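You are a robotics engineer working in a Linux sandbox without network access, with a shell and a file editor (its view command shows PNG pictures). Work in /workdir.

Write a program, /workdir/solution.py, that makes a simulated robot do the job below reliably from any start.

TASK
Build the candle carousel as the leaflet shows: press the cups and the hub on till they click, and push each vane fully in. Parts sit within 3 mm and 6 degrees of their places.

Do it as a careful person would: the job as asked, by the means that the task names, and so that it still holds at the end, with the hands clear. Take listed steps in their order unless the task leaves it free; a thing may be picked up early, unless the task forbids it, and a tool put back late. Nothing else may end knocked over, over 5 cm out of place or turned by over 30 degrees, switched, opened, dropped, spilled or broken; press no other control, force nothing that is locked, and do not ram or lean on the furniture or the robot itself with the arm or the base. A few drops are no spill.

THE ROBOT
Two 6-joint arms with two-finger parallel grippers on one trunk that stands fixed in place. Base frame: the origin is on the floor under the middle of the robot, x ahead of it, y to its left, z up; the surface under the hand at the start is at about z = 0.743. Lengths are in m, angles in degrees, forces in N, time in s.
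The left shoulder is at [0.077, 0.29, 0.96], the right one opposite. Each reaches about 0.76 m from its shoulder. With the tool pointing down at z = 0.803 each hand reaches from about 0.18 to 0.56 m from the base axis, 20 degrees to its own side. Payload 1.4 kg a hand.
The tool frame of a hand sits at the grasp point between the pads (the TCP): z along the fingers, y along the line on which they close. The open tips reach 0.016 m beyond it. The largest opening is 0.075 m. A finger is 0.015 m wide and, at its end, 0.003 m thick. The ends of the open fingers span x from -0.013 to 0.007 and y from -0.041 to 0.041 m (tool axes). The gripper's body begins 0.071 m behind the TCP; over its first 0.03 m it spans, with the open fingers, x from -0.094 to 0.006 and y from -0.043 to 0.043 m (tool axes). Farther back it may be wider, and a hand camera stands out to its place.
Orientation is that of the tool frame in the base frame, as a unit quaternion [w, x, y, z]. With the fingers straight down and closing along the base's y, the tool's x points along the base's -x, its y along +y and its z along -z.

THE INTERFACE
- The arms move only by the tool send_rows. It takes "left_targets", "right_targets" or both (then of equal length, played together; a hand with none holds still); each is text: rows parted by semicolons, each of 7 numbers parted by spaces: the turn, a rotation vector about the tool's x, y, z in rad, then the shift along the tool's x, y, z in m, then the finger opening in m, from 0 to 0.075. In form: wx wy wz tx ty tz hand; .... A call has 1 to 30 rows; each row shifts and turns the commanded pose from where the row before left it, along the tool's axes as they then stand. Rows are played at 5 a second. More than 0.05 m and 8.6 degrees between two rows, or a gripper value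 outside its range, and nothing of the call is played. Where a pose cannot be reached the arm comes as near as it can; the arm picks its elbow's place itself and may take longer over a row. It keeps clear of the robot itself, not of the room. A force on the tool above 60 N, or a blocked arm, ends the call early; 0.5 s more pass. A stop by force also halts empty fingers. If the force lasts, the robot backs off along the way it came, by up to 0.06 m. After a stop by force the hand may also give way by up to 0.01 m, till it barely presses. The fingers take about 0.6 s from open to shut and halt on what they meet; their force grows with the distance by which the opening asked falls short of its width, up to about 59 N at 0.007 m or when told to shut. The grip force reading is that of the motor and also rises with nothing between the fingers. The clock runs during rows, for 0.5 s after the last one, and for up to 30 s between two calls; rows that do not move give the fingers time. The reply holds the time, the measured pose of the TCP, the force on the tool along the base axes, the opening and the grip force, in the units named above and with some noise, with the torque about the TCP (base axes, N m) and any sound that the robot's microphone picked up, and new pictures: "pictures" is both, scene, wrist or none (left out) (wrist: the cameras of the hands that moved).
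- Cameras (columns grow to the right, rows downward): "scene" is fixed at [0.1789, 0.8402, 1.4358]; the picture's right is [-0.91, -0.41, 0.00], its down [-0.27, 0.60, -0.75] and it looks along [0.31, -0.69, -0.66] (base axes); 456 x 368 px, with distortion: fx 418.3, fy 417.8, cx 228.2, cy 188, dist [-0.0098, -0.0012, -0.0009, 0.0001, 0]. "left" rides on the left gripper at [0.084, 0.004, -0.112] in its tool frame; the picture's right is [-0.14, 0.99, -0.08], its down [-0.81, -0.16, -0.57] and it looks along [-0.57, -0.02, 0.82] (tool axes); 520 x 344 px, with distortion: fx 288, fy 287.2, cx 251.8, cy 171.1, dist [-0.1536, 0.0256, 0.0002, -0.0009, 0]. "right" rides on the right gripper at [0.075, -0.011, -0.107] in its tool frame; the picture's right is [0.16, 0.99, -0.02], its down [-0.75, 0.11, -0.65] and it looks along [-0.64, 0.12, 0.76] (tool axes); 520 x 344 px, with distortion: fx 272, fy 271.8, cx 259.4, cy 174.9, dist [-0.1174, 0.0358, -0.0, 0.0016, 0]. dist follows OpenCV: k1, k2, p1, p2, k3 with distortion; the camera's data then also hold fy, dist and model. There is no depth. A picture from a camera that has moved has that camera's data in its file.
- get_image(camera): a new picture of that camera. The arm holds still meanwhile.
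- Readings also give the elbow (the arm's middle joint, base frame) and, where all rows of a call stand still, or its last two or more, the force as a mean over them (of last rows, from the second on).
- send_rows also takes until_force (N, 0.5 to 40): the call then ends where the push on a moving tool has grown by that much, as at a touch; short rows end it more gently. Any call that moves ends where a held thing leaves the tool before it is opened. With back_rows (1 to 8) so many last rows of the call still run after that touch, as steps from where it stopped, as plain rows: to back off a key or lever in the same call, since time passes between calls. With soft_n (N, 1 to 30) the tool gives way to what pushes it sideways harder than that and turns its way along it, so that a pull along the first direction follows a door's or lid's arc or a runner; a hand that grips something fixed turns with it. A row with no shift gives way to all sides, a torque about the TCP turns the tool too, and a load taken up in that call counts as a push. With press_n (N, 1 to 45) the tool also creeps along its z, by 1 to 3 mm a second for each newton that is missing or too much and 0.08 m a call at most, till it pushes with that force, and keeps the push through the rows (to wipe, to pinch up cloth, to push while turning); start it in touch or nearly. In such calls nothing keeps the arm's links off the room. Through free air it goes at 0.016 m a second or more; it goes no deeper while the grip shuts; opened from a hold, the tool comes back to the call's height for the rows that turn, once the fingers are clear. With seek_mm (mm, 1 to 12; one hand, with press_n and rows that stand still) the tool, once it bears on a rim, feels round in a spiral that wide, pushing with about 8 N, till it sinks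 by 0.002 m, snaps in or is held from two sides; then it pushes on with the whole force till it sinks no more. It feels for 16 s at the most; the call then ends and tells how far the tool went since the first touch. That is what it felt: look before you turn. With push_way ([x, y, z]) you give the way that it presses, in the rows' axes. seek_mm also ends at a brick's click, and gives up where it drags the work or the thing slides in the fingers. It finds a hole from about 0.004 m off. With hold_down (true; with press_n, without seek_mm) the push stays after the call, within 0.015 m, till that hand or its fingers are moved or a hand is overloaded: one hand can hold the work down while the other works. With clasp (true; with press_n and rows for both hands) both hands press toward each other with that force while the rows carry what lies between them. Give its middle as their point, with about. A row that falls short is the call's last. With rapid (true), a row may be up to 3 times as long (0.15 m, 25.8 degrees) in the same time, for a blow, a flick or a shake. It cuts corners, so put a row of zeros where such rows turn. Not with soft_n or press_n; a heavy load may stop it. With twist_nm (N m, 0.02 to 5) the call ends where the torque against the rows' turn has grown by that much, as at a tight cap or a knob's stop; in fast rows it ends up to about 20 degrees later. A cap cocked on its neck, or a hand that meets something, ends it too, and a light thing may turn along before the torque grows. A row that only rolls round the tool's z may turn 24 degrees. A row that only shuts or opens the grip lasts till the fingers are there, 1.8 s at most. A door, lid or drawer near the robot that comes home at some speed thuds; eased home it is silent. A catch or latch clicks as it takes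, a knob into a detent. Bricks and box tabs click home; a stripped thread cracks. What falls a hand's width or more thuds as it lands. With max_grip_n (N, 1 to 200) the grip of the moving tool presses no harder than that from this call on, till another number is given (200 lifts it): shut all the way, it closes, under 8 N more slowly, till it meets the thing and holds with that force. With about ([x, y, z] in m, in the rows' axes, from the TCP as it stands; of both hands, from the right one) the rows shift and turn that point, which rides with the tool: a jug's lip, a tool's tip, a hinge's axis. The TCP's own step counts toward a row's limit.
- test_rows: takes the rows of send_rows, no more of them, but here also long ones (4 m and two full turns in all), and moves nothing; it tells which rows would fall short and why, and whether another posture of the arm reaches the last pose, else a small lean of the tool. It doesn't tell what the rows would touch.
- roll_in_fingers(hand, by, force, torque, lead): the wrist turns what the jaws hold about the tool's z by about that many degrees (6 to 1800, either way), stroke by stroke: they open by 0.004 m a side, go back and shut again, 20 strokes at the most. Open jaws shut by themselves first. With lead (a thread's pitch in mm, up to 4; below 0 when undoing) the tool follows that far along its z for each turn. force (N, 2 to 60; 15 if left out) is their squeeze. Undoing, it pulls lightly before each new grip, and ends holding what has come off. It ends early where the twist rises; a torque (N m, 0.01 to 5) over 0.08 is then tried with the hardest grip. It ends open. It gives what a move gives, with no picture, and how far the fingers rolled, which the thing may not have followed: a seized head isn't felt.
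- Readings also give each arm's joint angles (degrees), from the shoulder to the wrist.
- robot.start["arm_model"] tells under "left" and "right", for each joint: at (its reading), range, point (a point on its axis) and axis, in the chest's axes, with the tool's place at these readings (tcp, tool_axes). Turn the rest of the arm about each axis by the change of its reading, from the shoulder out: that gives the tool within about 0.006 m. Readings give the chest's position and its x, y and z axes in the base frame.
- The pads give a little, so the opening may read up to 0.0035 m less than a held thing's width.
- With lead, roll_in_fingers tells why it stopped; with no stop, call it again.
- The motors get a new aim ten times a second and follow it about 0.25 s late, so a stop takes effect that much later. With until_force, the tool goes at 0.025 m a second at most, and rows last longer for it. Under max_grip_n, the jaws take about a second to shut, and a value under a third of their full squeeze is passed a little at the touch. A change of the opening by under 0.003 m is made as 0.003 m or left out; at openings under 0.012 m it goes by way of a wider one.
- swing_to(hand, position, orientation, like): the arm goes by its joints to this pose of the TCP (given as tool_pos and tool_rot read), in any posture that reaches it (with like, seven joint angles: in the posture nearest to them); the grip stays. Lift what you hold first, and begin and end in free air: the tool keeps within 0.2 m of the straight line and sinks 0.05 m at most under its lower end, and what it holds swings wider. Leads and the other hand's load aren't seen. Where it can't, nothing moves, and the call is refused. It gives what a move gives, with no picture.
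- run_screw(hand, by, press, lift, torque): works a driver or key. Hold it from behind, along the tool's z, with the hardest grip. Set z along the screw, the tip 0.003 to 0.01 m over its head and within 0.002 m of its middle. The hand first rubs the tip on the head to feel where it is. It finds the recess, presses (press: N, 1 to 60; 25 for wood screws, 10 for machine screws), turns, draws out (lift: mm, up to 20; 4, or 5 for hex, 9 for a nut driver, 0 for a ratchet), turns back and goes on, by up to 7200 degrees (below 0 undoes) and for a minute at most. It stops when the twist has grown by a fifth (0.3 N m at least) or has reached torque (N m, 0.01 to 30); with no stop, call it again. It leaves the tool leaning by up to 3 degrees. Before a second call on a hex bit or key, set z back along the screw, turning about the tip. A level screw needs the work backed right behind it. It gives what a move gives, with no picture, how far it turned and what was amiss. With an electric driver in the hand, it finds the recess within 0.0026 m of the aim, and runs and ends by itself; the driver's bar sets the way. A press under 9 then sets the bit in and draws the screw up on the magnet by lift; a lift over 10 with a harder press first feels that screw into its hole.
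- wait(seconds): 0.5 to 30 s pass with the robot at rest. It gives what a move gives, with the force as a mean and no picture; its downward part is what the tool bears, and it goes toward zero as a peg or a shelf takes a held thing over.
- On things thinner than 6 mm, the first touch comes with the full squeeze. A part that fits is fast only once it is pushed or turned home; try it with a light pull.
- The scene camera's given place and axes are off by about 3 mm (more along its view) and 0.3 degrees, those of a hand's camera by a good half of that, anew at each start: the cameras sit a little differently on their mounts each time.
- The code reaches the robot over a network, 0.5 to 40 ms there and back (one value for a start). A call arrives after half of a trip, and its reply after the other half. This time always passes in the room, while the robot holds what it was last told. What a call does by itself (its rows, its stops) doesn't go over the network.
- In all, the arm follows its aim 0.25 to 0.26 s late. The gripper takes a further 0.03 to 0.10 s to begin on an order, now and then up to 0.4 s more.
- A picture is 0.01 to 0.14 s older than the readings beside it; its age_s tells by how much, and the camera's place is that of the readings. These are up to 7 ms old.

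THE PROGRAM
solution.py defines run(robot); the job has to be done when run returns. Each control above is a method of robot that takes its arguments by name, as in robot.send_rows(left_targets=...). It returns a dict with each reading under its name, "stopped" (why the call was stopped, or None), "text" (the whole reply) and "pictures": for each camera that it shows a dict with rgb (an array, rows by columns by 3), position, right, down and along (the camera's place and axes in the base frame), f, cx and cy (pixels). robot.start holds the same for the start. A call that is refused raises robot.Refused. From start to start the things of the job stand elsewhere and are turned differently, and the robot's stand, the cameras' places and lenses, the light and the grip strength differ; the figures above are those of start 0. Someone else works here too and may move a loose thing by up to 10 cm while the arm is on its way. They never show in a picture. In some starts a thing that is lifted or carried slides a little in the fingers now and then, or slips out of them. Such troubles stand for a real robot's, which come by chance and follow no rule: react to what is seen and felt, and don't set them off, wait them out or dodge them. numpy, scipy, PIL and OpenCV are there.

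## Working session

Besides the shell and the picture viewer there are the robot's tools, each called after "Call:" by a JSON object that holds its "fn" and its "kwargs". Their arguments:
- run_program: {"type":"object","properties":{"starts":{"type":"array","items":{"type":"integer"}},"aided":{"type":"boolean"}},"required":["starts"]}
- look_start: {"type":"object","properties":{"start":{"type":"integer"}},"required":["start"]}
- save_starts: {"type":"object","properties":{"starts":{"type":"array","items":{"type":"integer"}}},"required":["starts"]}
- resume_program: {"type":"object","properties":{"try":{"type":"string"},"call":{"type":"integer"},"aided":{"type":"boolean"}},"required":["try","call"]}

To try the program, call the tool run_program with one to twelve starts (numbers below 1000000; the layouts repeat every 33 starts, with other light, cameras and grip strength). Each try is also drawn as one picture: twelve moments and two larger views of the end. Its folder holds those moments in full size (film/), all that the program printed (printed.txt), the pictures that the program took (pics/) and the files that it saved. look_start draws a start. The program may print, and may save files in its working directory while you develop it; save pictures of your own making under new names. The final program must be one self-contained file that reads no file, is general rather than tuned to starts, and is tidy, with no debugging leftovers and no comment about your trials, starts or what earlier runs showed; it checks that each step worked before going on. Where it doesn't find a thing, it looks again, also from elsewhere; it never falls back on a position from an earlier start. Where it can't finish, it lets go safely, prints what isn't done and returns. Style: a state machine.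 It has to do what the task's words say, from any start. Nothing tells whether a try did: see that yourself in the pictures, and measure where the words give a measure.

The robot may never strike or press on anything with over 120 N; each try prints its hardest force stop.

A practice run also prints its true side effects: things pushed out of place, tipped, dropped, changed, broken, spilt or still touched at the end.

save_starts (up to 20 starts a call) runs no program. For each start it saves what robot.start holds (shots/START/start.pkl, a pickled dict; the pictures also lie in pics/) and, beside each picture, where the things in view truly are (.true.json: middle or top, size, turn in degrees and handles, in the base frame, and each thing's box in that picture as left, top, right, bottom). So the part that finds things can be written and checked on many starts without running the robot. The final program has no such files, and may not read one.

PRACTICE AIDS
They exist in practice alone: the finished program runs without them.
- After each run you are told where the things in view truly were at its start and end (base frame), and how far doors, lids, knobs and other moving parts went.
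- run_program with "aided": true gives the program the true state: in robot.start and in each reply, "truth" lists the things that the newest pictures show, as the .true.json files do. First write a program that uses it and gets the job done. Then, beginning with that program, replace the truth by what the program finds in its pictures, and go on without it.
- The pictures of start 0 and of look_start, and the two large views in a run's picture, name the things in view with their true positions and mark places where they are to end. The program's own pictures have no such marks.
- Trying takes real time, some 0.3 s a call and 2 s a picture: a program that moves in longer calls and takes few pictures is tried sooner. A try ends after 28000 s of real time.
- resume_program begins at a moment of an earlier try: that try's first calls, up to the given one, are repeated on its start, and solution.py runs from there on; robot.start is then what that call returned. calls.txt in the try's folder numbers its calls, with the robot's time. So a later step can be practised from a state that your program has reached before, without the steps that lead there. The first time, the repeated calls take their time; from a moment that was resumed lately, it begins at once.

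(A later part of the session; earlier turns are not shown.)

```bash
cd /workdir && wc -l src/*.py && cat src/i_task.py | sed -n 1,420p
```

```text
   240 src/a_kin.py
   167 src/b_view.py
   323 src/c_parts.py
   224 src/d_arm.py
   129 src/e_plan.py
   203 src/f_find.py
   262 src/g_bench.py
   405 src/h_jobs.py
   521 src/i_task.py
  2474 total


# ---------------------------------------------------------------------------
# The state machine. Each state is a method that returns the next state.
# ---------------------------------------------------------------------------

PATIENCE = 10
MOST_JOBS = 110
MOST_TOURS = 4
MOST_PRODS = 14
LIGHT_PUSH = 1.5


class Builder:
    def __init__(self, robot):
        self.bench = Bench(robot)
        self.planner = Planner(self.bench)
        self.job, self.arm, self.part = None, None, None
        self.seat, self.spin, self.watched, self.caught = None, None, [], False
        self.setbacks, self.jobs, self.misses, self.tours, self.prods = 0, 0, 0, 0, 0
        self.slack, self.proud = [], []

    def run(self):
        state = self.survey
        while state:
            try:
                state = state()
            except Setback as setback:
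                print(f"Setback in '{state.__name__}': {setback}")
                self.setbacks += 1
                state = None if state == self.finish else self.recover if self.setbacks < PATIENCE + 3 else self.finish
        undone = [f"{count} x {kind} not fitted" for kind, count in self.bench.undone().items()]
        undone += [f"a {part.kind} is not fully home" for part in self.proud]
        print(f"Not done: {', '.join(undone)}." if undone else "The carousel is built.")

    def go_on(self):
        return self.carry if self.arm and self.arm.held else self.choose

    # Looking and choosing

    def survey(self):
        bench = self.bench
        self.tours += 1
        if self.tours > MOST_TOURS:
            self.setbacks, bench.unseen_height = max(self.setbacks, PATIENCE), 0.0
            return self.go_on()
        overview = Overview(bench.tour(8 * DEG * (self.tours > 1)))
        if bench.foot:
            bench.find_foot(overview)
        else:
            bench.get_bearings(overview)
        if not bench.foot or bench.foot in bench.astray():
            return self.survey
        for kind, fitting in FITTINGS.items():
            while len(bench.all(kind)) < fitting.count and bench.trace(kind, overview):
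                pass
        bench.unseen_height = 0.0
        return self.go_on()

    def search(self):
        """Find a part that is not where it was, with the hands kept above it wherever it may be."""
        bench, part, views = self.bench, self.bench.astray()[0], []
        place = np.array([*part.middle()[:2], bench.table])
        bench.unseen_height = np.ptp(np.concatenate([member.skin() for member in part.family()])[:, 2])
        if part is bench.foot:
            self.planner.site = None
        else:
            bench.parts.remove(part)
        for arm in bench.arms:
            bench.rise(arm, max(bench.table + bench.unseen_height + 0.05 - arm.tool[2, 3], 0))
        for arm in bench.nearest_arms(place):
            views += bench.look_around(arm, place, 0.3, (60, 60, 60))
            overview = Overview(views, place[:2] - 0.25, place[:2] + 0.25)
            bench.miss(part)
            if bench.find_foot(overview) if part is bench.foot else bench.trace(part.kind, overview):
                bench.unseen_height = 0.0
                return self.search if bench.astray() else self.go_on()
        return self.survey

    def choose(self):
        bench = self.bench
        kind = bench.next_kind()
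        self.jobs += 1
        if self.jobs > MOST_JOBS or self.setbacks >= PATIENCE:
            return self.finish
        if bench.astray():
            return self.search
        if not kind and not self.slack:
            return self.audit
        self.planner.whim, bench.daring = min(0.3 * self.setbacks + 0.04 * self.prods, 1.0), 0.0
        self.job = self.planner.prod(self.slack) if self.slack else None
        if not self.job and not bench.loose(kind):
            return self.survey if kind else self.finish
        self.job = self.job or bench.dare(self.planner.next_job, kind)
        if not self.job:
            bench.miss(bench.loose(kind)[0])
            raise Setback(f"no way to fit a {kind}")
        self.arm, self.part = self.job.arm, self.job.part
        self.seat, self.misses, self.watched = self.job.goal if self.job.manner == "carry" else None, 0, []
        return self.prod if self.job.manner == "prod" else self.approach

    # Taking and moving a part

    def approach(self):
        bench, arm, part, grip = self.bench, self.arm, self.part, self.job.grip
        bench.rest(arm.other)
        arm.spread()
        views = bench.look_at(arm, (part.pose @ grip.tool)[:3, 3], distance=0.22) if not part.seat else []
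        bench.confirm(part, views, 4)
        arm.opening = grip.opening
        bench.move(arm, part.pose @ grip.tool @ BACK)
        views.append(bench.look(arm))
        bench.confirm(part, views, 3)
        arm.glide(part.pose @ grip.tool @ between(np.eye(4), BACK, 0.4))
        views.append(arm.look())
        bench.confirm(part, views, 2)
        if arm.settle(part.pose @ grip.tool) > 7 * MM and self.job.manner == "carry":
            raise Setback(f"the hand does not get to the {part.kind}")
        return {"rake": self.rake, "twirl": self.twirl}.get(self.job.manner, self.grasp)

    def grasp(self):
        arm, part = self.arm, self.part
        if self.job.grip.sink:
            arm.glide(nudged(part.pose @ self.job.grip.tool, -self.job.grip.sink * EZ), 2 * MM)
        arm.shut(self.job.grip.squeeze)
        self.take()
        return self.lift if self.job.manner == "carry" else self.slide

    def take(self):
        """Make sure that the fingers have closed on the part."""
        arm, part = self.arm, self.part
        if not -5.5 * MM < arm.width - self.job.grip.width < 4 * MM or self.empty():
            self.bench.miss(part)
            raise Setback(f"the fingers closed to {arm.width / MM:.0f} mm, which does not suit the {part.kind}")
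        arm.held, arm.hold = part, inverse(arm.tool) @ part.pose

    def empty(self):
        return self.arm.width < 0.3 * self.job.grip.width

    def slide(self):
        """Move the foot just clear of the table, since the fingers slip round its needle while it drags."""
        arm, height = self.arm, self.arm.tool[2, 3]
        path = arm.calibration.posture(pose(6 * MM * EZ) @ line(self.part.pose, self.job.goal, 6 * MM) @ inverse(arm.hold))[0]
        for pull in np.outer(range(1, 10), EZ):
            arm.follow(path[[0, 0]], pull)
            if arm.tool[2, 3] > height + 3.5 * MM:
                break
        arm.follow(path, pull)
        arm.follow(path[[-1, -1]], pull / 2)
        arm.settle(self.job.goal @ inverse(arm.hold), 2 * MM, 3)
        self.leave_at([*self.part.place[:2], self.job.goal[2, 3]])
        return self.release

    def twirl(self):
        """Turn the spindle by a light and brief grip, since fitted vanes creep outward while it is touched."""
        arm = self.arm
        arm.shut(LIGHT_SQUEEZE, 1)
        self.take()
        arm.follow(arm.calibration.posture(line(self.part.pose, self.job.goal, 20 * MM)[1:] @ inverse(arm.hold))[0])
        self.leave_at(self.job.goal[:3, 3])
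        return self.release

    def leave_at(self, place):
        """A part that was slid or twirled has turned with the hand, but does not keep the hand's lean."""
        self.arm.held, self.part.pose = None, pose(place, EZ * heading(self.part.pose[:3, 0]))

    def rake(self):
        """Draw a vane nearer by its far edge, pressing down so that the slanting fingers do not ride up over it."""
        arm, (stroke, end) = self.arm, self.job.goal
        path = line(arm.tool, nudged(arm.tool, stroke + (HOOK_ROOM + 8 * MM) * unit(stroke)), 5 * MM)[1:]
        arm.follow(arm.calibration.posture(path)[0], LIGHT_PUSH * np.tan(tilt_of(arm.tool)) * EZ)
        self.part.pose = end
        return self.release

    def prod(self):
        """Push vanes home. Any touch turns the fan a little and shakes the other vanes outward, so the touches are few and brief."""
        bench, hub, planned = self.bench, self.part, self.part.pose
        self.prods += 1
        for prods in self.job.goal:
            bench.rest(prods[0].arm.other)
            for arm, _, start, _ in prods:
                arm.shut(FULL_SQUEEZE, 1)
                bench.move(arm, start @ BACK)
            views, leads = bench.showing(hub, [prod.arm.look() for prod in prods]), []
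            if views and fit({hub: freedoms((1, 1, 1), (0, 0, 3))}, views, bench.besides(hub))[0] < 0.3:
                return self.audit
            for arm, vane, start, stroke in prods:
                start = nudged(start, carry(hub.pose @ inverse(planned) @ start, PINCH) - carry(start, PINCH))
                arm.settle(start, 2 * MM)
                leads.append(arm.leads(arm.calibration.posture(pose([stroke, stroke, stroke + 15 * MM * vane.seat.outward]) @ start)[0]))
            prods[0].arm.drive(*leads)
            for arm, vane, _, _ in prods:
                vane.pose = vane.seat.pose
                self.slack.remove(vane)
                self.withdraw(arm)
        return self.choose if self.slack else self.audit

    def lift(self):
        self.arm.glide(nudged(self.arm.tool, 20 * MM * EZ), 6 * MM)
        self.bench.rise(self.arm, 0.07)
        return self.carry

    def check_hold(self, views):
        """See how the part sits in the fingers; it may have slid or turned between the pads."""
        arm, part = self.arm, self.part
        if self.empty():
            raise Setback(f"the {part.kind} has left the fingers")
        trials, above = [], part.skin()[:, 2].max() - carry(arm.tool, PINCH)[2]
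        for sunk, doubt in [(0, 2), *itertools.product(np.arange(0, max(above, MM), 18 * MM)[:3], [6])]:
            trial = Part(part.kind, nudged(part.pose, -sunk * EZ), part.scale)
            ways = freedoms((doubt, 1.5, doubt), np.multiply((1.5, doubt, 1.5), self.job.grip.swivels), axes=arm.tool[:3, :3])
            trials.append((0.04 * len(trials) - fit({trial: ways}, views, self.bench.besides(part))[0], trial))
        part.pose = cheapest(trials).pose
        arm.hold = inverse(arm.tool) @ part.pose

    def carry(self):
        bench, arm, part = self.bench, self.arm, self.part
        self.check_hold([bench.look(arm)])
        bench.rest(arm.other)
        grips = [self.job.grip._replace(tool=inverse(arm.hold), cost=0)]
        cost, _, self.spin = seating(bench.space(arm), self.seat, grips)
        if cost >= NEVER or self.misses > 3 or self.setbacks >= PATIENCE:
            way = bench.dare(self.planner.way_down, arm, grips)
            if not way:
                raise Setback(f"no place for the {part.kind}")
            self.seat, self.spin = way
            self.setbacks += 1
        else:
            bench.check()
        bench.move(arm, self.over_seat(self.seat.depth + HOVER))
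        return self.sight if self.seat.base else self.set_down

    def set_down(self):
        self.check_hold([self.arm.look()])
        self.arm.settle(self.over_seat(10 * MM), 2 * MM)
        self.arm.glide(self.over_seat(-3 * MM), 2 * MM)
        return self.release

    # Fitting it

    def over_seat(self, out):
        """The tool's pose with the part this far out of its seat."""
        return nudged(self.seat.pose @ self.spin, out * self.seat.outward) @ inverse(self.arm.hold)

    def way_left(self):
        """How far the part is out of its seat. Under a push the arm gives more than its motors tell."""
        return self.seat.way_left(self.part) + GIVE * self.arm.pushing

    def sight(self):
        bench, arm, base = self.bench, self.arm, self.seat.base
        views = [bench.look(arm)]
        bench.check()
        self.caught, arm.claims = False, [arm.calibration.posture(self.over_seat(0))[0]]
        try:
            watching = bench.look_at(arm.other, self.seat.entrance, views + self.watched[-1:], 0.17, 25 * DEG, [self.seat.outward])
        finally:
            arm.claims = []
        self.watched += watching
        views += watching
        self.check_hold(views)
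        if self.part.kind in ("candle", "fir"):
            fit({bench.foot: freedoms((3, 3, 1), (0, 0, 2))}, views, bench.besides(bench.foot), 1.5 * MM)
        if base.kind == "hub" or self.part.kind == "fir":
            follow_turn(base, views, bench.besides(base))
        if fit({base: freedoms((3, 3, 2), (0, 0, 2))}, views, bench.besides(base), 1.5 * MM)[0] < 0.3:
            bench.miss(base)
        bench.check()
        return self.align

    def measure(self, base_doubt, doubt):
        """Fit the part and its base to the pictures of both hands. Tells how well the part shows."""
        arm, part, base = self.arm, self.part, self.seat.base
        views = [arm.look()] + ([arm.other.look()] if self.watched else [])
        ways = {base: freedoms((base_doubt, base_doubt, 1), (0, 0, 0.3 if base.kind == "foot" else base_doubt)),
                part: freedoms([doubt] * 3, [doubt * self.job.grip.swivels] * 3)}
        scores = fit(ways, views, self.bench.parts + self.bench.arms, 1.5 * MM)
        arm.hold = inverse(arm.tool) @ part.pose if arm.held else arm.hold
        return scores[1]

    def align(self):
        """Bring the part close over the mouth of its seat. Each fit starts from the same hold, so that errors do not add up."""
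        arm, part, seat, hold = self.arm, self.part, self.seat, self.arm.hold
        for clearance in (12, 5, 4, 4):
            arm.settle(self.over_seat(seat.depth + clearance * MM), (0.6 + 0.1 * clearance) * MM, 3)
            expected, part.pose = part.place - seat.mouth, arm.tool @ hold
            if self.measure(1.5, 1.5) < 0.25:
                raise Setback(f"the {part.kind} does not show over its seat")
            if clearance < 10 and length(part.place - seat.mouth - expected) < 1.2 * MM:
                break
        arm.settle(self.over_seat(seat.depth + 3 * MM), 0.6 * MM)
        if self.way_left() > seat.depth + 15 * MM:
            self.bench.miss(seat.base)
        self.bench.check()
        arm.sounds = ""
        return self.insert

    def sway(self):
        """How far the part follows when it is drawn from side to side under a light push."""
        aside, places = ring(self.arm.bearing(self.part.place) + 90 * DEG), []
        for shifts in ((3, 6, 8), (5, 2, -1, -4, -6, -8), (0, 0)):
            self.arm.rub(self.over_seat(self.seat.depth), -LIGHT_PUSH * EZ, np.outer(shifts, aside * MM))
            places.append(self.part.place @ aside)
        return places[0] - places[1]

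    def rub(self):
        shifts = strokes(5 * MM, 20, 0) if self.part.kind == "vane" else strokes(8.5 * MM, 50, 0.15)
        self.arm.rub(self.over_seat(self.way_left()), -LIGHT_PUSH * self.seat.outward, shifts @ self.seat.axes)

    def has_caught(self):
        """A cup hardly sinks before it clicks, but its stud keeps it from swaying. The hub gives way to a vane that has not gone in."""
        if self.part.kind == "cup":
            return self.sway() < 9 * MM
        if self.part.kind == "vane":
            self.measure(3, 0.5)
        return self.way_left() < self.seat.depth - 4 * MM

    def insert(self):
        """Bring the part into the mouth of its seat, rubbing it about if it comes to stand on the rim."""
        for rubbing in (False, True):
            if rubbing:
                self.rub()
            self.arm.glide(self.over_seat(max(self.seat.depth - (8 + 3 * rubbing) * MM, -2 * MM * rubbing)), 1.5 * MM)
            self.caught = self.has_caught()
            if self.caught:
                return self.slide_in if self.part.kind == "vane" else self.lower
        return self.back_out

    def slide_in(self):
        self.arm.glide(self.over_seat(-3 * MM), 2 * MM)
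        self.measure(3, 0.5)
        if self.way_left() > 5 * MM:
            self.rub()
            self.measure(3, 0.5)
        if self.way_left() > 10 * MM:
            return self.back_out
        self.arm.glide(self.over_seat(self.way_left() + MM), 1.5 * MM)
        return self.release

    def lower(self):
        arm, part = self.arm, self.part
        part.pose = nudged(part.pose, (self.seat.mouth - part.place) * (1, 1, 0))
        arm.hold = inverse(arm.tool) @ part.pose
        out = self.way_left()
        while out > 0 and self.way_left() < out + 3 * MM:
            out = max(out - 6 * MM, 0)
            arm.glide(self.over_seat(out), 2 * MM)
        return self.press

    def is_home(self):
        if FITTINGS[self.part.kind].clicks:
            return "snap" in self.arm.sounds or "click" in self.arm.sounds
        return self.way_left() < 3.4 * MM

    def work_in(self, force):
        """Push on the part, and rock it if that is not enough. Tells how far it went."""
        arm, before = self.arm, self.way_left()
        steady = min(force, arm.lasting_push(arm.posture))
        surge = np.interp(range(10), (3, 5, 6, 8), (steady, force, force, steady))
        for forces, rocking in (([steady] * 3, 0), (surge, np.clip(0.025 * force, 0.15, 0.3 + 0.2 * min(self.misses, 2))), ([steady] * 2, 0)):
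            arm.push(self.over_seat(max(self.way_left(), 0)), forces, rocking)
            if self.is_home() and not rocking:
                break
        return before - self.way_left()

    def press(self):
        if FITTINGS[self.part.kind].clicks:
            self.watched = []
            self.bench.rest(self.arm.other)
        for force in (5, 12, 20, 28, 35, 42, 48, 54) if FITTINGS[self.part.kind].clicks else (4, 7, 12, 18):
            while self.work_in(force) > 4 * MM and not self.is_home():
                pass
            if self.is_home():
                self.arm.ease()
                return self.release
        self.arm.ease()
        return self.back_out

    def base_clings(self, rise):
        """Whether a light base has come along with the part that was raised off it."""
        base = self.seat.base
        trial, views = Part(base.kind, base.pose, base.scale), [self.arm.look()]
        for doubt in (0.4 * rise / MM, 1.5):
            share = fit({trial: freedoms((3, 3, doubt), (doubt / 3, doubt / 3, 1))}, views, self.bench.besides(base))[0]
        return share > 0.4 and (trial.seats[base.seats.index(self.seat)].mouth - self.seat.mouth)[2] > rise / 2

    def back_out(self):
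        """Draw the part out for a new try, unless it sits on its pin and only has to be pressed again."""
        arm, seat, clicks = self.arm, self.seat, FITTINGS[self.seat.kind].clicks
        print(f"The {self.part.kind} did not go home; trying again.")
        self.misses += 1
        if clicks and self.caught and (self.is_home() or self.misses % 3 and self.has_caught()):
            return self.press
        if clicks and self.way_left() < seat.depth + 3 * MM:
            self.measure(5, 0.5)
            start = arm.tool
            arm.glide(nudged(start, (seat.depth + 7 * MM) * EZ), 1.5 * MM)
            self.caught = self.base_clings(arm.tool[2, 3] - start[2, 3])
            if self.caught:
                arm.glide(start, 1.5 * MM)
                return self.lower if self.misses < PATIENCE else self.finish
        self.caught = False
        arm.glide(nudged(arm.tool, (seat.depth + HOVER - self.way_left()) * seat.outward), 2 * MM)
        return self.sight if self.misses < 4 else self.carry

    def release(self):
        self.let_go(self.arm)
        if self.seat and self.seat.base:
            return self.inspect
        return self.audit if self.part.kind == "hub" and self.part.riders() else self.review

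    def let_go(self, arm):
        arm.held = None
        if arm.opening == 0 and arm.width > 2 * MM:
            arm.fingers(arm.width + min(self.job.grip.room + MM, 14 * MM))
        self.withdraw(arm)

    def withdraw(self, arm):
        for share in (1, 0.6, 0.3):
            away = arm.tool @ between(np.eye(4), BACK, share)
            if arm.reaches(away, 0):
```

```bash
cd /workdir && cat src/i_task.py | sed -n 421,900p
```

```text
                arm.glide(away, 6 * MM)
                return

    # Checking

    def review(self):
        """See where a part has come to stand that was set down, slid or turned."""
        bench, arm, part = self.bench, self.arm, self.part
        if self.seat:
            part.pose, part.shifts = self.seat.pose @ self.spin, part.shifts + 1
        views = [arm.look()]
        arm.spread()
        views += bench.look_at(arm, part.middle(), views, 0.22, 35 * DEG)
        follow_turn(part, views, bench.parts)
        bench.confirm(part, views, 4)
        return self.choose

    def inspect(self):
        """See whether the part has stayed in its seat with the fingers off it."""
        bench, part, seat = self.bench, self.part, self.seat
        if part.kind != "vane":
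            part.pose = seat.pose @ self.spin
        if self.measure(2.5, 2.5) < 0.3 and not FITTINGS[part.kind].clicks:
            bench.confirm(part, bench.look_around(self.arm, part.middle(), 0.2, (50, 35)), 3)
        elif self.way_left() > 4 * MM and part.kind in ("candle", "spindle", "fir"):
            if self.misses < 4:
                return self.regrip
            self.proud.append(part)
        part.seat, seat.part, part.pose = seat, part, seat.pose @ self.spin
        self.setbacks, self.tours, self.prods = 0, 1, 0
        print(f"A {part.kind} is fitted.")
        return self.audit if part.kind == "vane" else self.roll_call if bench.next_kind() == "hub" else self.choose

    def regrip(self):
        arm = self.arm
        arm.settle(self.part.pose @ inverse(arm.hold))
        arm.shut(self.job.grip.squeeze)
        arm.held = self.part
        return self.back_out

    def audit(self):
        """Look the fan over. Vanes that are close to falling out are pushed back at once, and at the end all are pushed home."""
        bench, hub = self.bench, self.bench.all("hub")[0]
        bench.measure_fan(hub)
        vanes, touches_ahead = hub.riders(), 1 if bench.undone() else 2
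        self.proud = [part for part in self.proud if part.kind != "vane"] + [vane for vane in vanes if creep_of(vane) > 3 * MM]
        self.slack = [vane for vane in vanes if creep_of(vane) > max(10 * MM - touches_ahead * bench.looseness(vane), 5 * MM)]
        if self.prods >= (3 if bench.undone() else MOST_PRODS):
            self.slack = []
        elif not bench.undone() and not self.slack and max(map(creep_of, vanes)) > (2.1 + 0.07 * self.prods) * MM:
            self.slack = vanes
        bench.check()
        return self.choose if bench.undone() or self.slack else self.roll_call

    def roll_call(self):
        """Make sure that the candles and firs still stand in their seats, before the fan is built over them and after."""
        bench, foot = self.bench, self.bench.foot
        views = [view for arm in bench.arms for view in bench.look_around(arm, foot.place + 0.06 * EZ, 0.3, (35, 35))]
        hubs = [(hub, hub.pose) for hub in bench.all("hub")]
        fit({foot: freedoms((8, 8, 1), (0, 0, 4))}, views, bench.besides(foot))
        follow_turn(bench.all("spindle")[0], views, bench.parts)
        for hub, at in hubs:
            hub.pose = at
        for part in bench.all("candle") + bench.all("fir"):
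            trial, showing = Part(part.kind, part.pose, part.scale), bench.showing(part, views)
            if showing and fit({trial: freedoms((3, 3, 1), (1, 1, 1))}, showing, bench.besides(part))[0] < 0.3:
                bench.unseat(part)
        bench.check()
        return self.choose if bench.undone() else self.finish

    # Setbacks and the end

    def recover(self):
        bench, arm = self.bench, self.arm
        for each in bench.arms:
            each.relax()
        if arm and arm.held and self.empty():
            bench.miss(arm.held)
            arm.held = None
        if arm and arm.held and self.seat:
            if self.seat.base and length(self.part.place - self.seat.mouth) < self.seat.depth + 15 * MM:
                return self.back_out
            self.misses += 1
            bench.rise(arm, HOVER)
        elif arm:
            self.arm = None
            self.let_go(arm)
        return self.survey if not bench.foot else self.search if bench.astray() else self.go_on()

    def finish(self):
        for arm in self.bench.arms:
            if arm.held:
                arm.relax()
                self.bench.rise(arm, min(self.bench.table + 7 * MM - arm.held.skin()[:, 2].min(), 0))
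                self.let_go(arm)
        for arm in self.bench.arms:
            self.bench.rest(arm)


def run(robot):
    Builder(robot).run()
```

```bash
cd /workdir && cat src/g_bench.py && cat dev/fh.py
```

```text
# ---------------------------------------------------------------------------
# The bench: what is known of the scene, and moving and looking in it.
# ---------------------------------------------------------------------------

REST = np.array([20, -12, 10, 65, 0, 0]) * DEG
TOUR = np.array([(-30, -25, 35, 40, -10, 30), (-35, 5, 5, 70, -5, -10), (-45, 25, -5, 65, 10, 20), (-50, 30, -20, 76, 35, -70),
                 (-35, 5, 20, 65, 20, -70), (-30, -15, 20, 70, 25, -70), (0, -20, 30, 70, -35, -75), (0, 5, 0, 70, -10, 10),
                 (-5, 0, 20, 75, 30, 35), (10, -20, 15, 75, 0, 55), (25, -20, 30, 65, -20, 75), (50, 10, 0, 70, -35, 50),
                 (40, 0, 5, 76, -25, -15), (30, -10, 45, 20, 10, -45)]) * DEG
GAZE = unit(np.array([-0.33, 0, 0.94]))
USUAL_TABLE = 0.743
TRAVEL_HEIGHT = 0.11


def mirrored(arm, posture):
    return posture * np.where(np.array(JOINT_AXES) == 1, 1, SIDES[arm.side])


def grid(low, high, step):
    return combinations(*(np.arange(a, b + step / 2, step) for a, b in zip(low, high))).T


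class Bench:
    def __init__(self, robot):
        self.arms = []
        self.arms += [Arm(robot, side, self.arms) for side in SIDES]
        self.foot, self.parts, self.clutter = None, [], np.zeros((1, 3))
        self.table, self.scale = USUAL_TABLE, None
        self.unseen_height, self.daring = 0.09, 0.0
        self.borders, self.rails, self.creeps = None, None, [[], [], []]
        self.random = np.random.default_rng(0)

    def all(self, kind):
        return [part for part in self.parts if part.kind == kind]

    def loose(self, *kinds):
        return [part for part in self.parts if part.kind in kinds and not part.seat]

    def astray(self):
        return [part for part in self.parts if part.missed > 1]

    def besides(self, part):
        return [thing for thing in self.parts + self.arms if thing is not part]

    def free_seats(self, kind):
        return [seat for part in self.foot.family() for seat in part.seats if seat.kind == kind and not seat.part]

    def undone(self):
        """How many parts of each kind are still to be fitted, in the leaflet's order."""
        counts = {kind: fitting.count - len(self.all(kind)) + len(self.loose(kind)) for kind, fitting in FITTINGS.items()}
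        return {kind: count for kind, count in counts.items() if count}

    def next_kind(self):
        return next(iter(self.undone()), None)

    def resting(self, without=()):
        return [part for part in self.parts if part not in without and all(part is not arm.held for arm in self.arms)]

    def points(self, without=()):
        return np.concatenate([self.clutter] + [part.skin() for part in self.resting(without)])

    def inside(self, places):
        """How far the places lie within the patch of table over which the kit was spread."""
        return -(places[..., :2] @ self.borders[:, :2].T + self.borders[:, 2]).max(-1)

    def space(self, arm, without=(), alone=False):
        return Space(arm, self.table + self.unseen_height - 3 * MM, self.table + TRAVEL_HEIGHT, self.resting(without),
                     self.clutter, [mirrored(arm.other, REST)] if alone else [arm.other.posture, *arm.other.claims], self.daring)

    def dare(self, plan, *arguments):
        """What the plan gives with the least daring that gives anything."""
        for self.daring in (0.0, 2 * MM, 4.5 * MM):
            result = plan(*arguments)
            if result:
                return result
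        self.daring = 0.0
        return None

    def go(self, arm, posture):
        arm.trim = np.zeros(6)
        arm.follow(self.space(arm).route(arm.posture, posture))

    def move(self, arm, goal):
        if not arm.reaches(goal, 0):
            raise Setback("a pose is out of reach")
        self.go(arm, arm.calibration.posture(goal)[0])

    def rise(self, arm, height):
        arm.glide(self.space(arm).above(arm.tool, height))

    def rest(self, arm):
        if abs(arm.posture - mirrored(arm, REST)).max() > 3 * DEG:
            self.go(arm, mirrored(arm, REST))

    def showing(self, part, views):
        """Those of the views in which the part should be well seen."""
        return [view for view in views if length(part.middle() - view.eye) < 0.6 and len(outline_of(part, view, self.besides(part))[0]) >= 25]

    def likeness(self, part, views):
        return likeness(part.kind, part.pose, part.scale, views, self.besides(part))

    def look(self, arm):
        """A view from where the arm is. Counts for each loose part how many views in a row have failed to show it."""
        view = arm.look()
        for part in self.resting():
            if not part.seat and self.showing(part, [view]):
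                part.missed = part.missed + 1 if self.likeness(part, [view]) < 0.25 else 0
        return view

    def viewpoints(self, arm, points, shunned, distance, slope):
        """Poses of the hand for seeing the points across the shunned directions, the best first."""
        target = points.mean(0)
        yaws, pitches, extras = combinations(np.arange(-90, 91, 15) * DEG, np.arange(0, 61, 10) * DEG, (0, 0.04, 0.09, 0.16, 0.25, 0.36))
        poses = hand_pose(target, arm.bearing(target) + yaws, pitches) @ pose(-arm.lens - np.outer(distance + extras, GAZE))
        sights = poses[:, :3, :3] @ GAZE
        costs = 4 * extras + 0.6 * abs(np.arcsin(-sights[:, 2]) - slope) + 0.05 * abs(yaws)
        costs += np.max([(sights @ way) ** 2 for way in shunned] or [0], 0)
        space, queue = self.space(arm), sorted((costs[number], number, False) for number in np.flatnonzero(arm.reaches(poses, 4 * DEG)))
        while queue:
            cost, number, checked = heapq.heappop(queue)
            if checked:
                yield poses[number]
            elif space.gap(poses[number]) > 20 * MM:
                hidden = [thing.hides(points, carry(poses[number], arm.lens)) for thing in self.parts + [arm.other]]
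                heapq.heappush(queue, (cost + 2 * np.any(hidden, 0).mean(), number, True))

    def look_at(self, arm, points, apart_from=(), distance=0.25, slope=50 * DEG, across=()):
        """A list with a view of the points from another side than the given views, or an empty one if the arm can get none."""
        points = np.atleast_2d(points)
        shunned = [*across, *(unit(points.mean(0) - view.eye) for view in apart_from)]
        for at in itertools.islice(self.viewpoints(arm, points, shunned, distance, slope), 0, 30, 10):
            try:
                self.move(arm, at)
            except NoWay:
                continue
            return [self.look(arm)]
        return []

    def tour(self, wander):
        """Views of the whole table from many postures of both arms."""
        views = []
        for arm in self.arms:
            self.rest(arm.other)
            arm.spread()
            for posture in TOUR[::int(SIDES[arm.side])]:
                posture = mirrored(arm, posture) + wander * self.random.uniform(-1, 1, 6) * (1, 0, 0, 0.5, 1, 2)
                if not self.parts or self.space(arm).gaps([posture])[0] > 20 * MM:
                    self.go(arm, posture)
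                    views.append(arm.look())
        return views

    def get_bearings(self, overview):
        """Calibrate the arms, find the foot, which tells the table's height and the kit's size, and then the other parts."""
        marks, misfit = calibrate(overview.views, [arm.calibration for arm in self.arms])
        for self.foot in find_standing("foot", 1, overview, self.table, None, []) if misfit < 2 else ():
            self.parts, self.table, self.scale = [self.foot], self.foot.place[2], self.foot.scale
            for kind in ("spindle", "candle", "fir", "hub", "vane", "cup"):
                floor = self.table + RAIL_HEIGHT * self.scale * (kind == "vane")
                self.parts += find_standing(kind, FITTINGS[kind].count, overview, floor, self.scale, self.parts)
            self.map_surroundings(marks)

    def find_foot(self, overview):
        """Find the foot again, with all that it carries, if it has been moved. Tells whether its place is known."""
        if self.foot in self.astray():
            for found in find_standing("foot", 1, overview, self.table, self.scale, self.resting(self.foot.family())):
                self.foot.pose, self.foot.missed = nudged(self.foot.pose, found.place - self.foot.place), 0
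                for part in self.foot.family():
                    follow_turn(part, nearest_views(overview.views, part.place, 4), self.parts)
        return self.foot not in self.astray()

    def nearest_arms(self, place):
        return sorted(self.arms, key=lambda arm: length(place - shoulder(arm.side)) + bool(arm.held))

    def look_around(self, arm, place, distance, slopes):
        views = []
        self.rest(arm.other)
        arm.spread()
        for slope in slopes:
            views += self.look_at(arm, place, views, distance, slope * DEG)
        return views

    def trace(self, kind, overview):
        """Add a part that has strayed, if the overview and then closer looks show one. Tells whether they did."""
        scene = self.table, self.scale, self.resting(), self.free_seats(kind)
        for guess in find_strayed(kind, overview, *scene)[:2]:
            place = guess.middle()
            views = self.look_around(self.nearest_arms(place)[0], place, 0.2, (65, 40, 40)) + nearest_views(overview.views, place, 3)
            for part in find_strayed(kind, Overview(views, place[:2] - 0.13, place[:2] + 0.13), *scene):
                self.parts.append(part)
                self.note_seat(part, views)
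                return True
        return False

    def note_seat(self, part, views):
        """Count a part as fitted if the views show it in a seat."""
        for seat in self.free_seats(part.kind):
            if length(part.place - seat.pose[:3, 3]) < 25 * MM and not FITTINGS[part.kind].clicks:
                fit({seat.base: freedoms((4, 4, 1), (0, 0, 3))}, views, self.besides(seat.base))
                if length(part.place - seat.pose[:3, 3]) < (14 if part.kind == "vane" else 5) * MM:
                    part.seat, seat.part = seat, part
                    return

    def map_surroundings(self, marks):
        """Note the patch of table in use, the vanes' ribbed rest, and the marks seen on other things."""
        kit = np.concatenate([part.skin()[::3] for part in self.parts])
        self.borders = ConvexHull(kit[:, :2]).equations
        marks = marks[(marks[:, 2] > self.table) & (cKDTree(kit[:, :2]).query(marks[:, :2])[0] > 20 * MM)]
        marks = marks[(cKDTree(marks).query(marks, 3)[0][:, 2] < 40 * MM) & (self.inside(marks) < 0) & (marks[:, 0] > 0.2)]
        clouds = [self.clutter, marks]
        vanes = self.all("vane")
        if vanes:
            frame = pose(self.table * EZ, EZ * heading(np.mean([vane.pose[:3, 0] for vane in vanes], 0)))
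            tabs = carry(inverse(frame), [vane.place for vane in vanes])[:, :2]
            low, high = tabs.min(0) - (0.01, 0.04), tabs.max(0) + (0.1 * self.scale + 0.015, 0.04)
            ribs = itertools.product(np.add.outer(tabs[:, 0], RAILS * self.scale).ravel(), np.arange(low[1], high[1], 3 * MM))
            clouds += [carry(frame, grid([*low, MM], [*high, MM], 10 * MM)), carry(frame, [(x, y, RAIL_HEIGHT - 4 * MM) for x, y in ribs])]
            self.rails = frame, tabs[:, 1].min(), tabs[:, 1].max()
        self.clutter = np.concatenate(clouds)

    def confirm(self, part, views, doubt):
        """Refine the part's pose, and make sure that the newest view shows it there."""
        tilt, small = 2 * (tilt_of(part.pose) > 10 * DEG), part.kind in ("cup", "candle", "fir")
        fit({part: freedoms((doubt, doubt, 1.5), (tilt, tilt, max(tilt, 0.7 * doubt * (not small))), 0.025 * small)}, views, self.besides(part))
        part.scale = self.scale
        newest = self.showing(part, views)[-1:]
        if newest and self.likeness(part, newest) < 0.33:
            self.miss(part)
        self.check()

    def measure_fan(self, hub):
        """Find where the hub and its vanes are, and note how far each vane has crept since it was last seen or pushed."""
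        before = {vane: creep_of(vane) for vane in hub.riders()}
        views = [view for arm in self.arms for view in self.look_around(arm, hub.place - 0.03 * EZ, 0.3, (70, 35))]
        follow_turn(hub, views, self.parts)
        for vane in hub.riders():
            if follow_creep(vane, views, self.parts) < 0.3:
                self.unseat(vane)
        ways = {vane: freedoms((2, 1, 1), (1, 1, 1), axes=vane.pose[:3, :3]) for vane in hub.riders()}
        fit({hub: freedoms((2, 2, 1.5), (0.5, 0.5, 1)), **ways}, views, self.parts)
        for vane in ways:
            self.creeps_like(vane).append(min(creep_of(vane) - before[vane], 6 * MM))

    def creeps_like(self, vane):
        """The creeps noted for this vane's slot and for the opposite one, which holds alike."""
        return self.creeps[vane.seat.base.seats.index(vane.seat) % 3]

    def looseness(self, vane):
        """How far one touch of the fan is likely to shake this vane outward."""
        return max(sum(self.creeps_like(vane)) + MM, 0) / (len(self.creeps_like(vane)) + 0.5)

    def miss(self, part):
        (self.foot if part.seat else part).missed = 2

    def unseat(self, part):
        part.seat.part = part.seat = None
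        self.miss(part)

    def check(self):
        for part in self.astray():
            raise Setback(f"a {part.kind} is not where it was")
from lib import *
import re
def trials_of(part, tool, swivels, views, others):
    pinch = tool @ pose(PINCH); above, out = part.skin()[:, 2].max() - pinch[2, 3], []
    starts = [(0, 0, 2)] + [(s, 0, 6) for s in np.arange(0, max(above, MM), 18 * MM)[:3]] + [(0, s, 6) for s in (-14, 14, -28, 28)] * swivels
    for sunk, sw, doubt in starts:
        t = Part(part.kind, nudged(pinch @ turn(EY, sw * DEG) @ inverse(pinch) @ part.pose, -sunk * EZ), part.scale)
        s = fit({t: freedoms((doubt, 1.5, doubt), np.multiply((1.5, doubt, 1.5), swivels), axes=tool[:3, :3])}, views, others)[0]
        D = inverse(pinch) @ t.pose @ inverse(part.pose) @ pinch
        out.append((s, sunk, sw, doubt, D[:3, 3] * 1000, rotvec_of(D) / DEG, t))
    return out
if __name__ == '__main__':
    R = Run(sys.argv[1]); ids = [int(x) for x in sys.argv[3:]]; V = [R[i] for i in ids]; P = R.parts(ids[-1])
    part = min((p for p in P if p.kind == sys.argv[2]), key=lambda p: length(p.middle() - carry(V[0].tool, PINCH)))
    others = [p for p in P if p is not part] + [OtherHand(V)]
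    t = time.time(); T = trials_of(part, V[0].tool, True, V, others); print(time.time() - t)
    for x in T: print('%.2f' % x[0], *x[1:-1])
    b = max(T, key=lambda x: x[0])[-1]
    mont([crop(v, b.middle(), 80, [b], [OtherHand(V)], 600) for v in V], 'a', 2)
```

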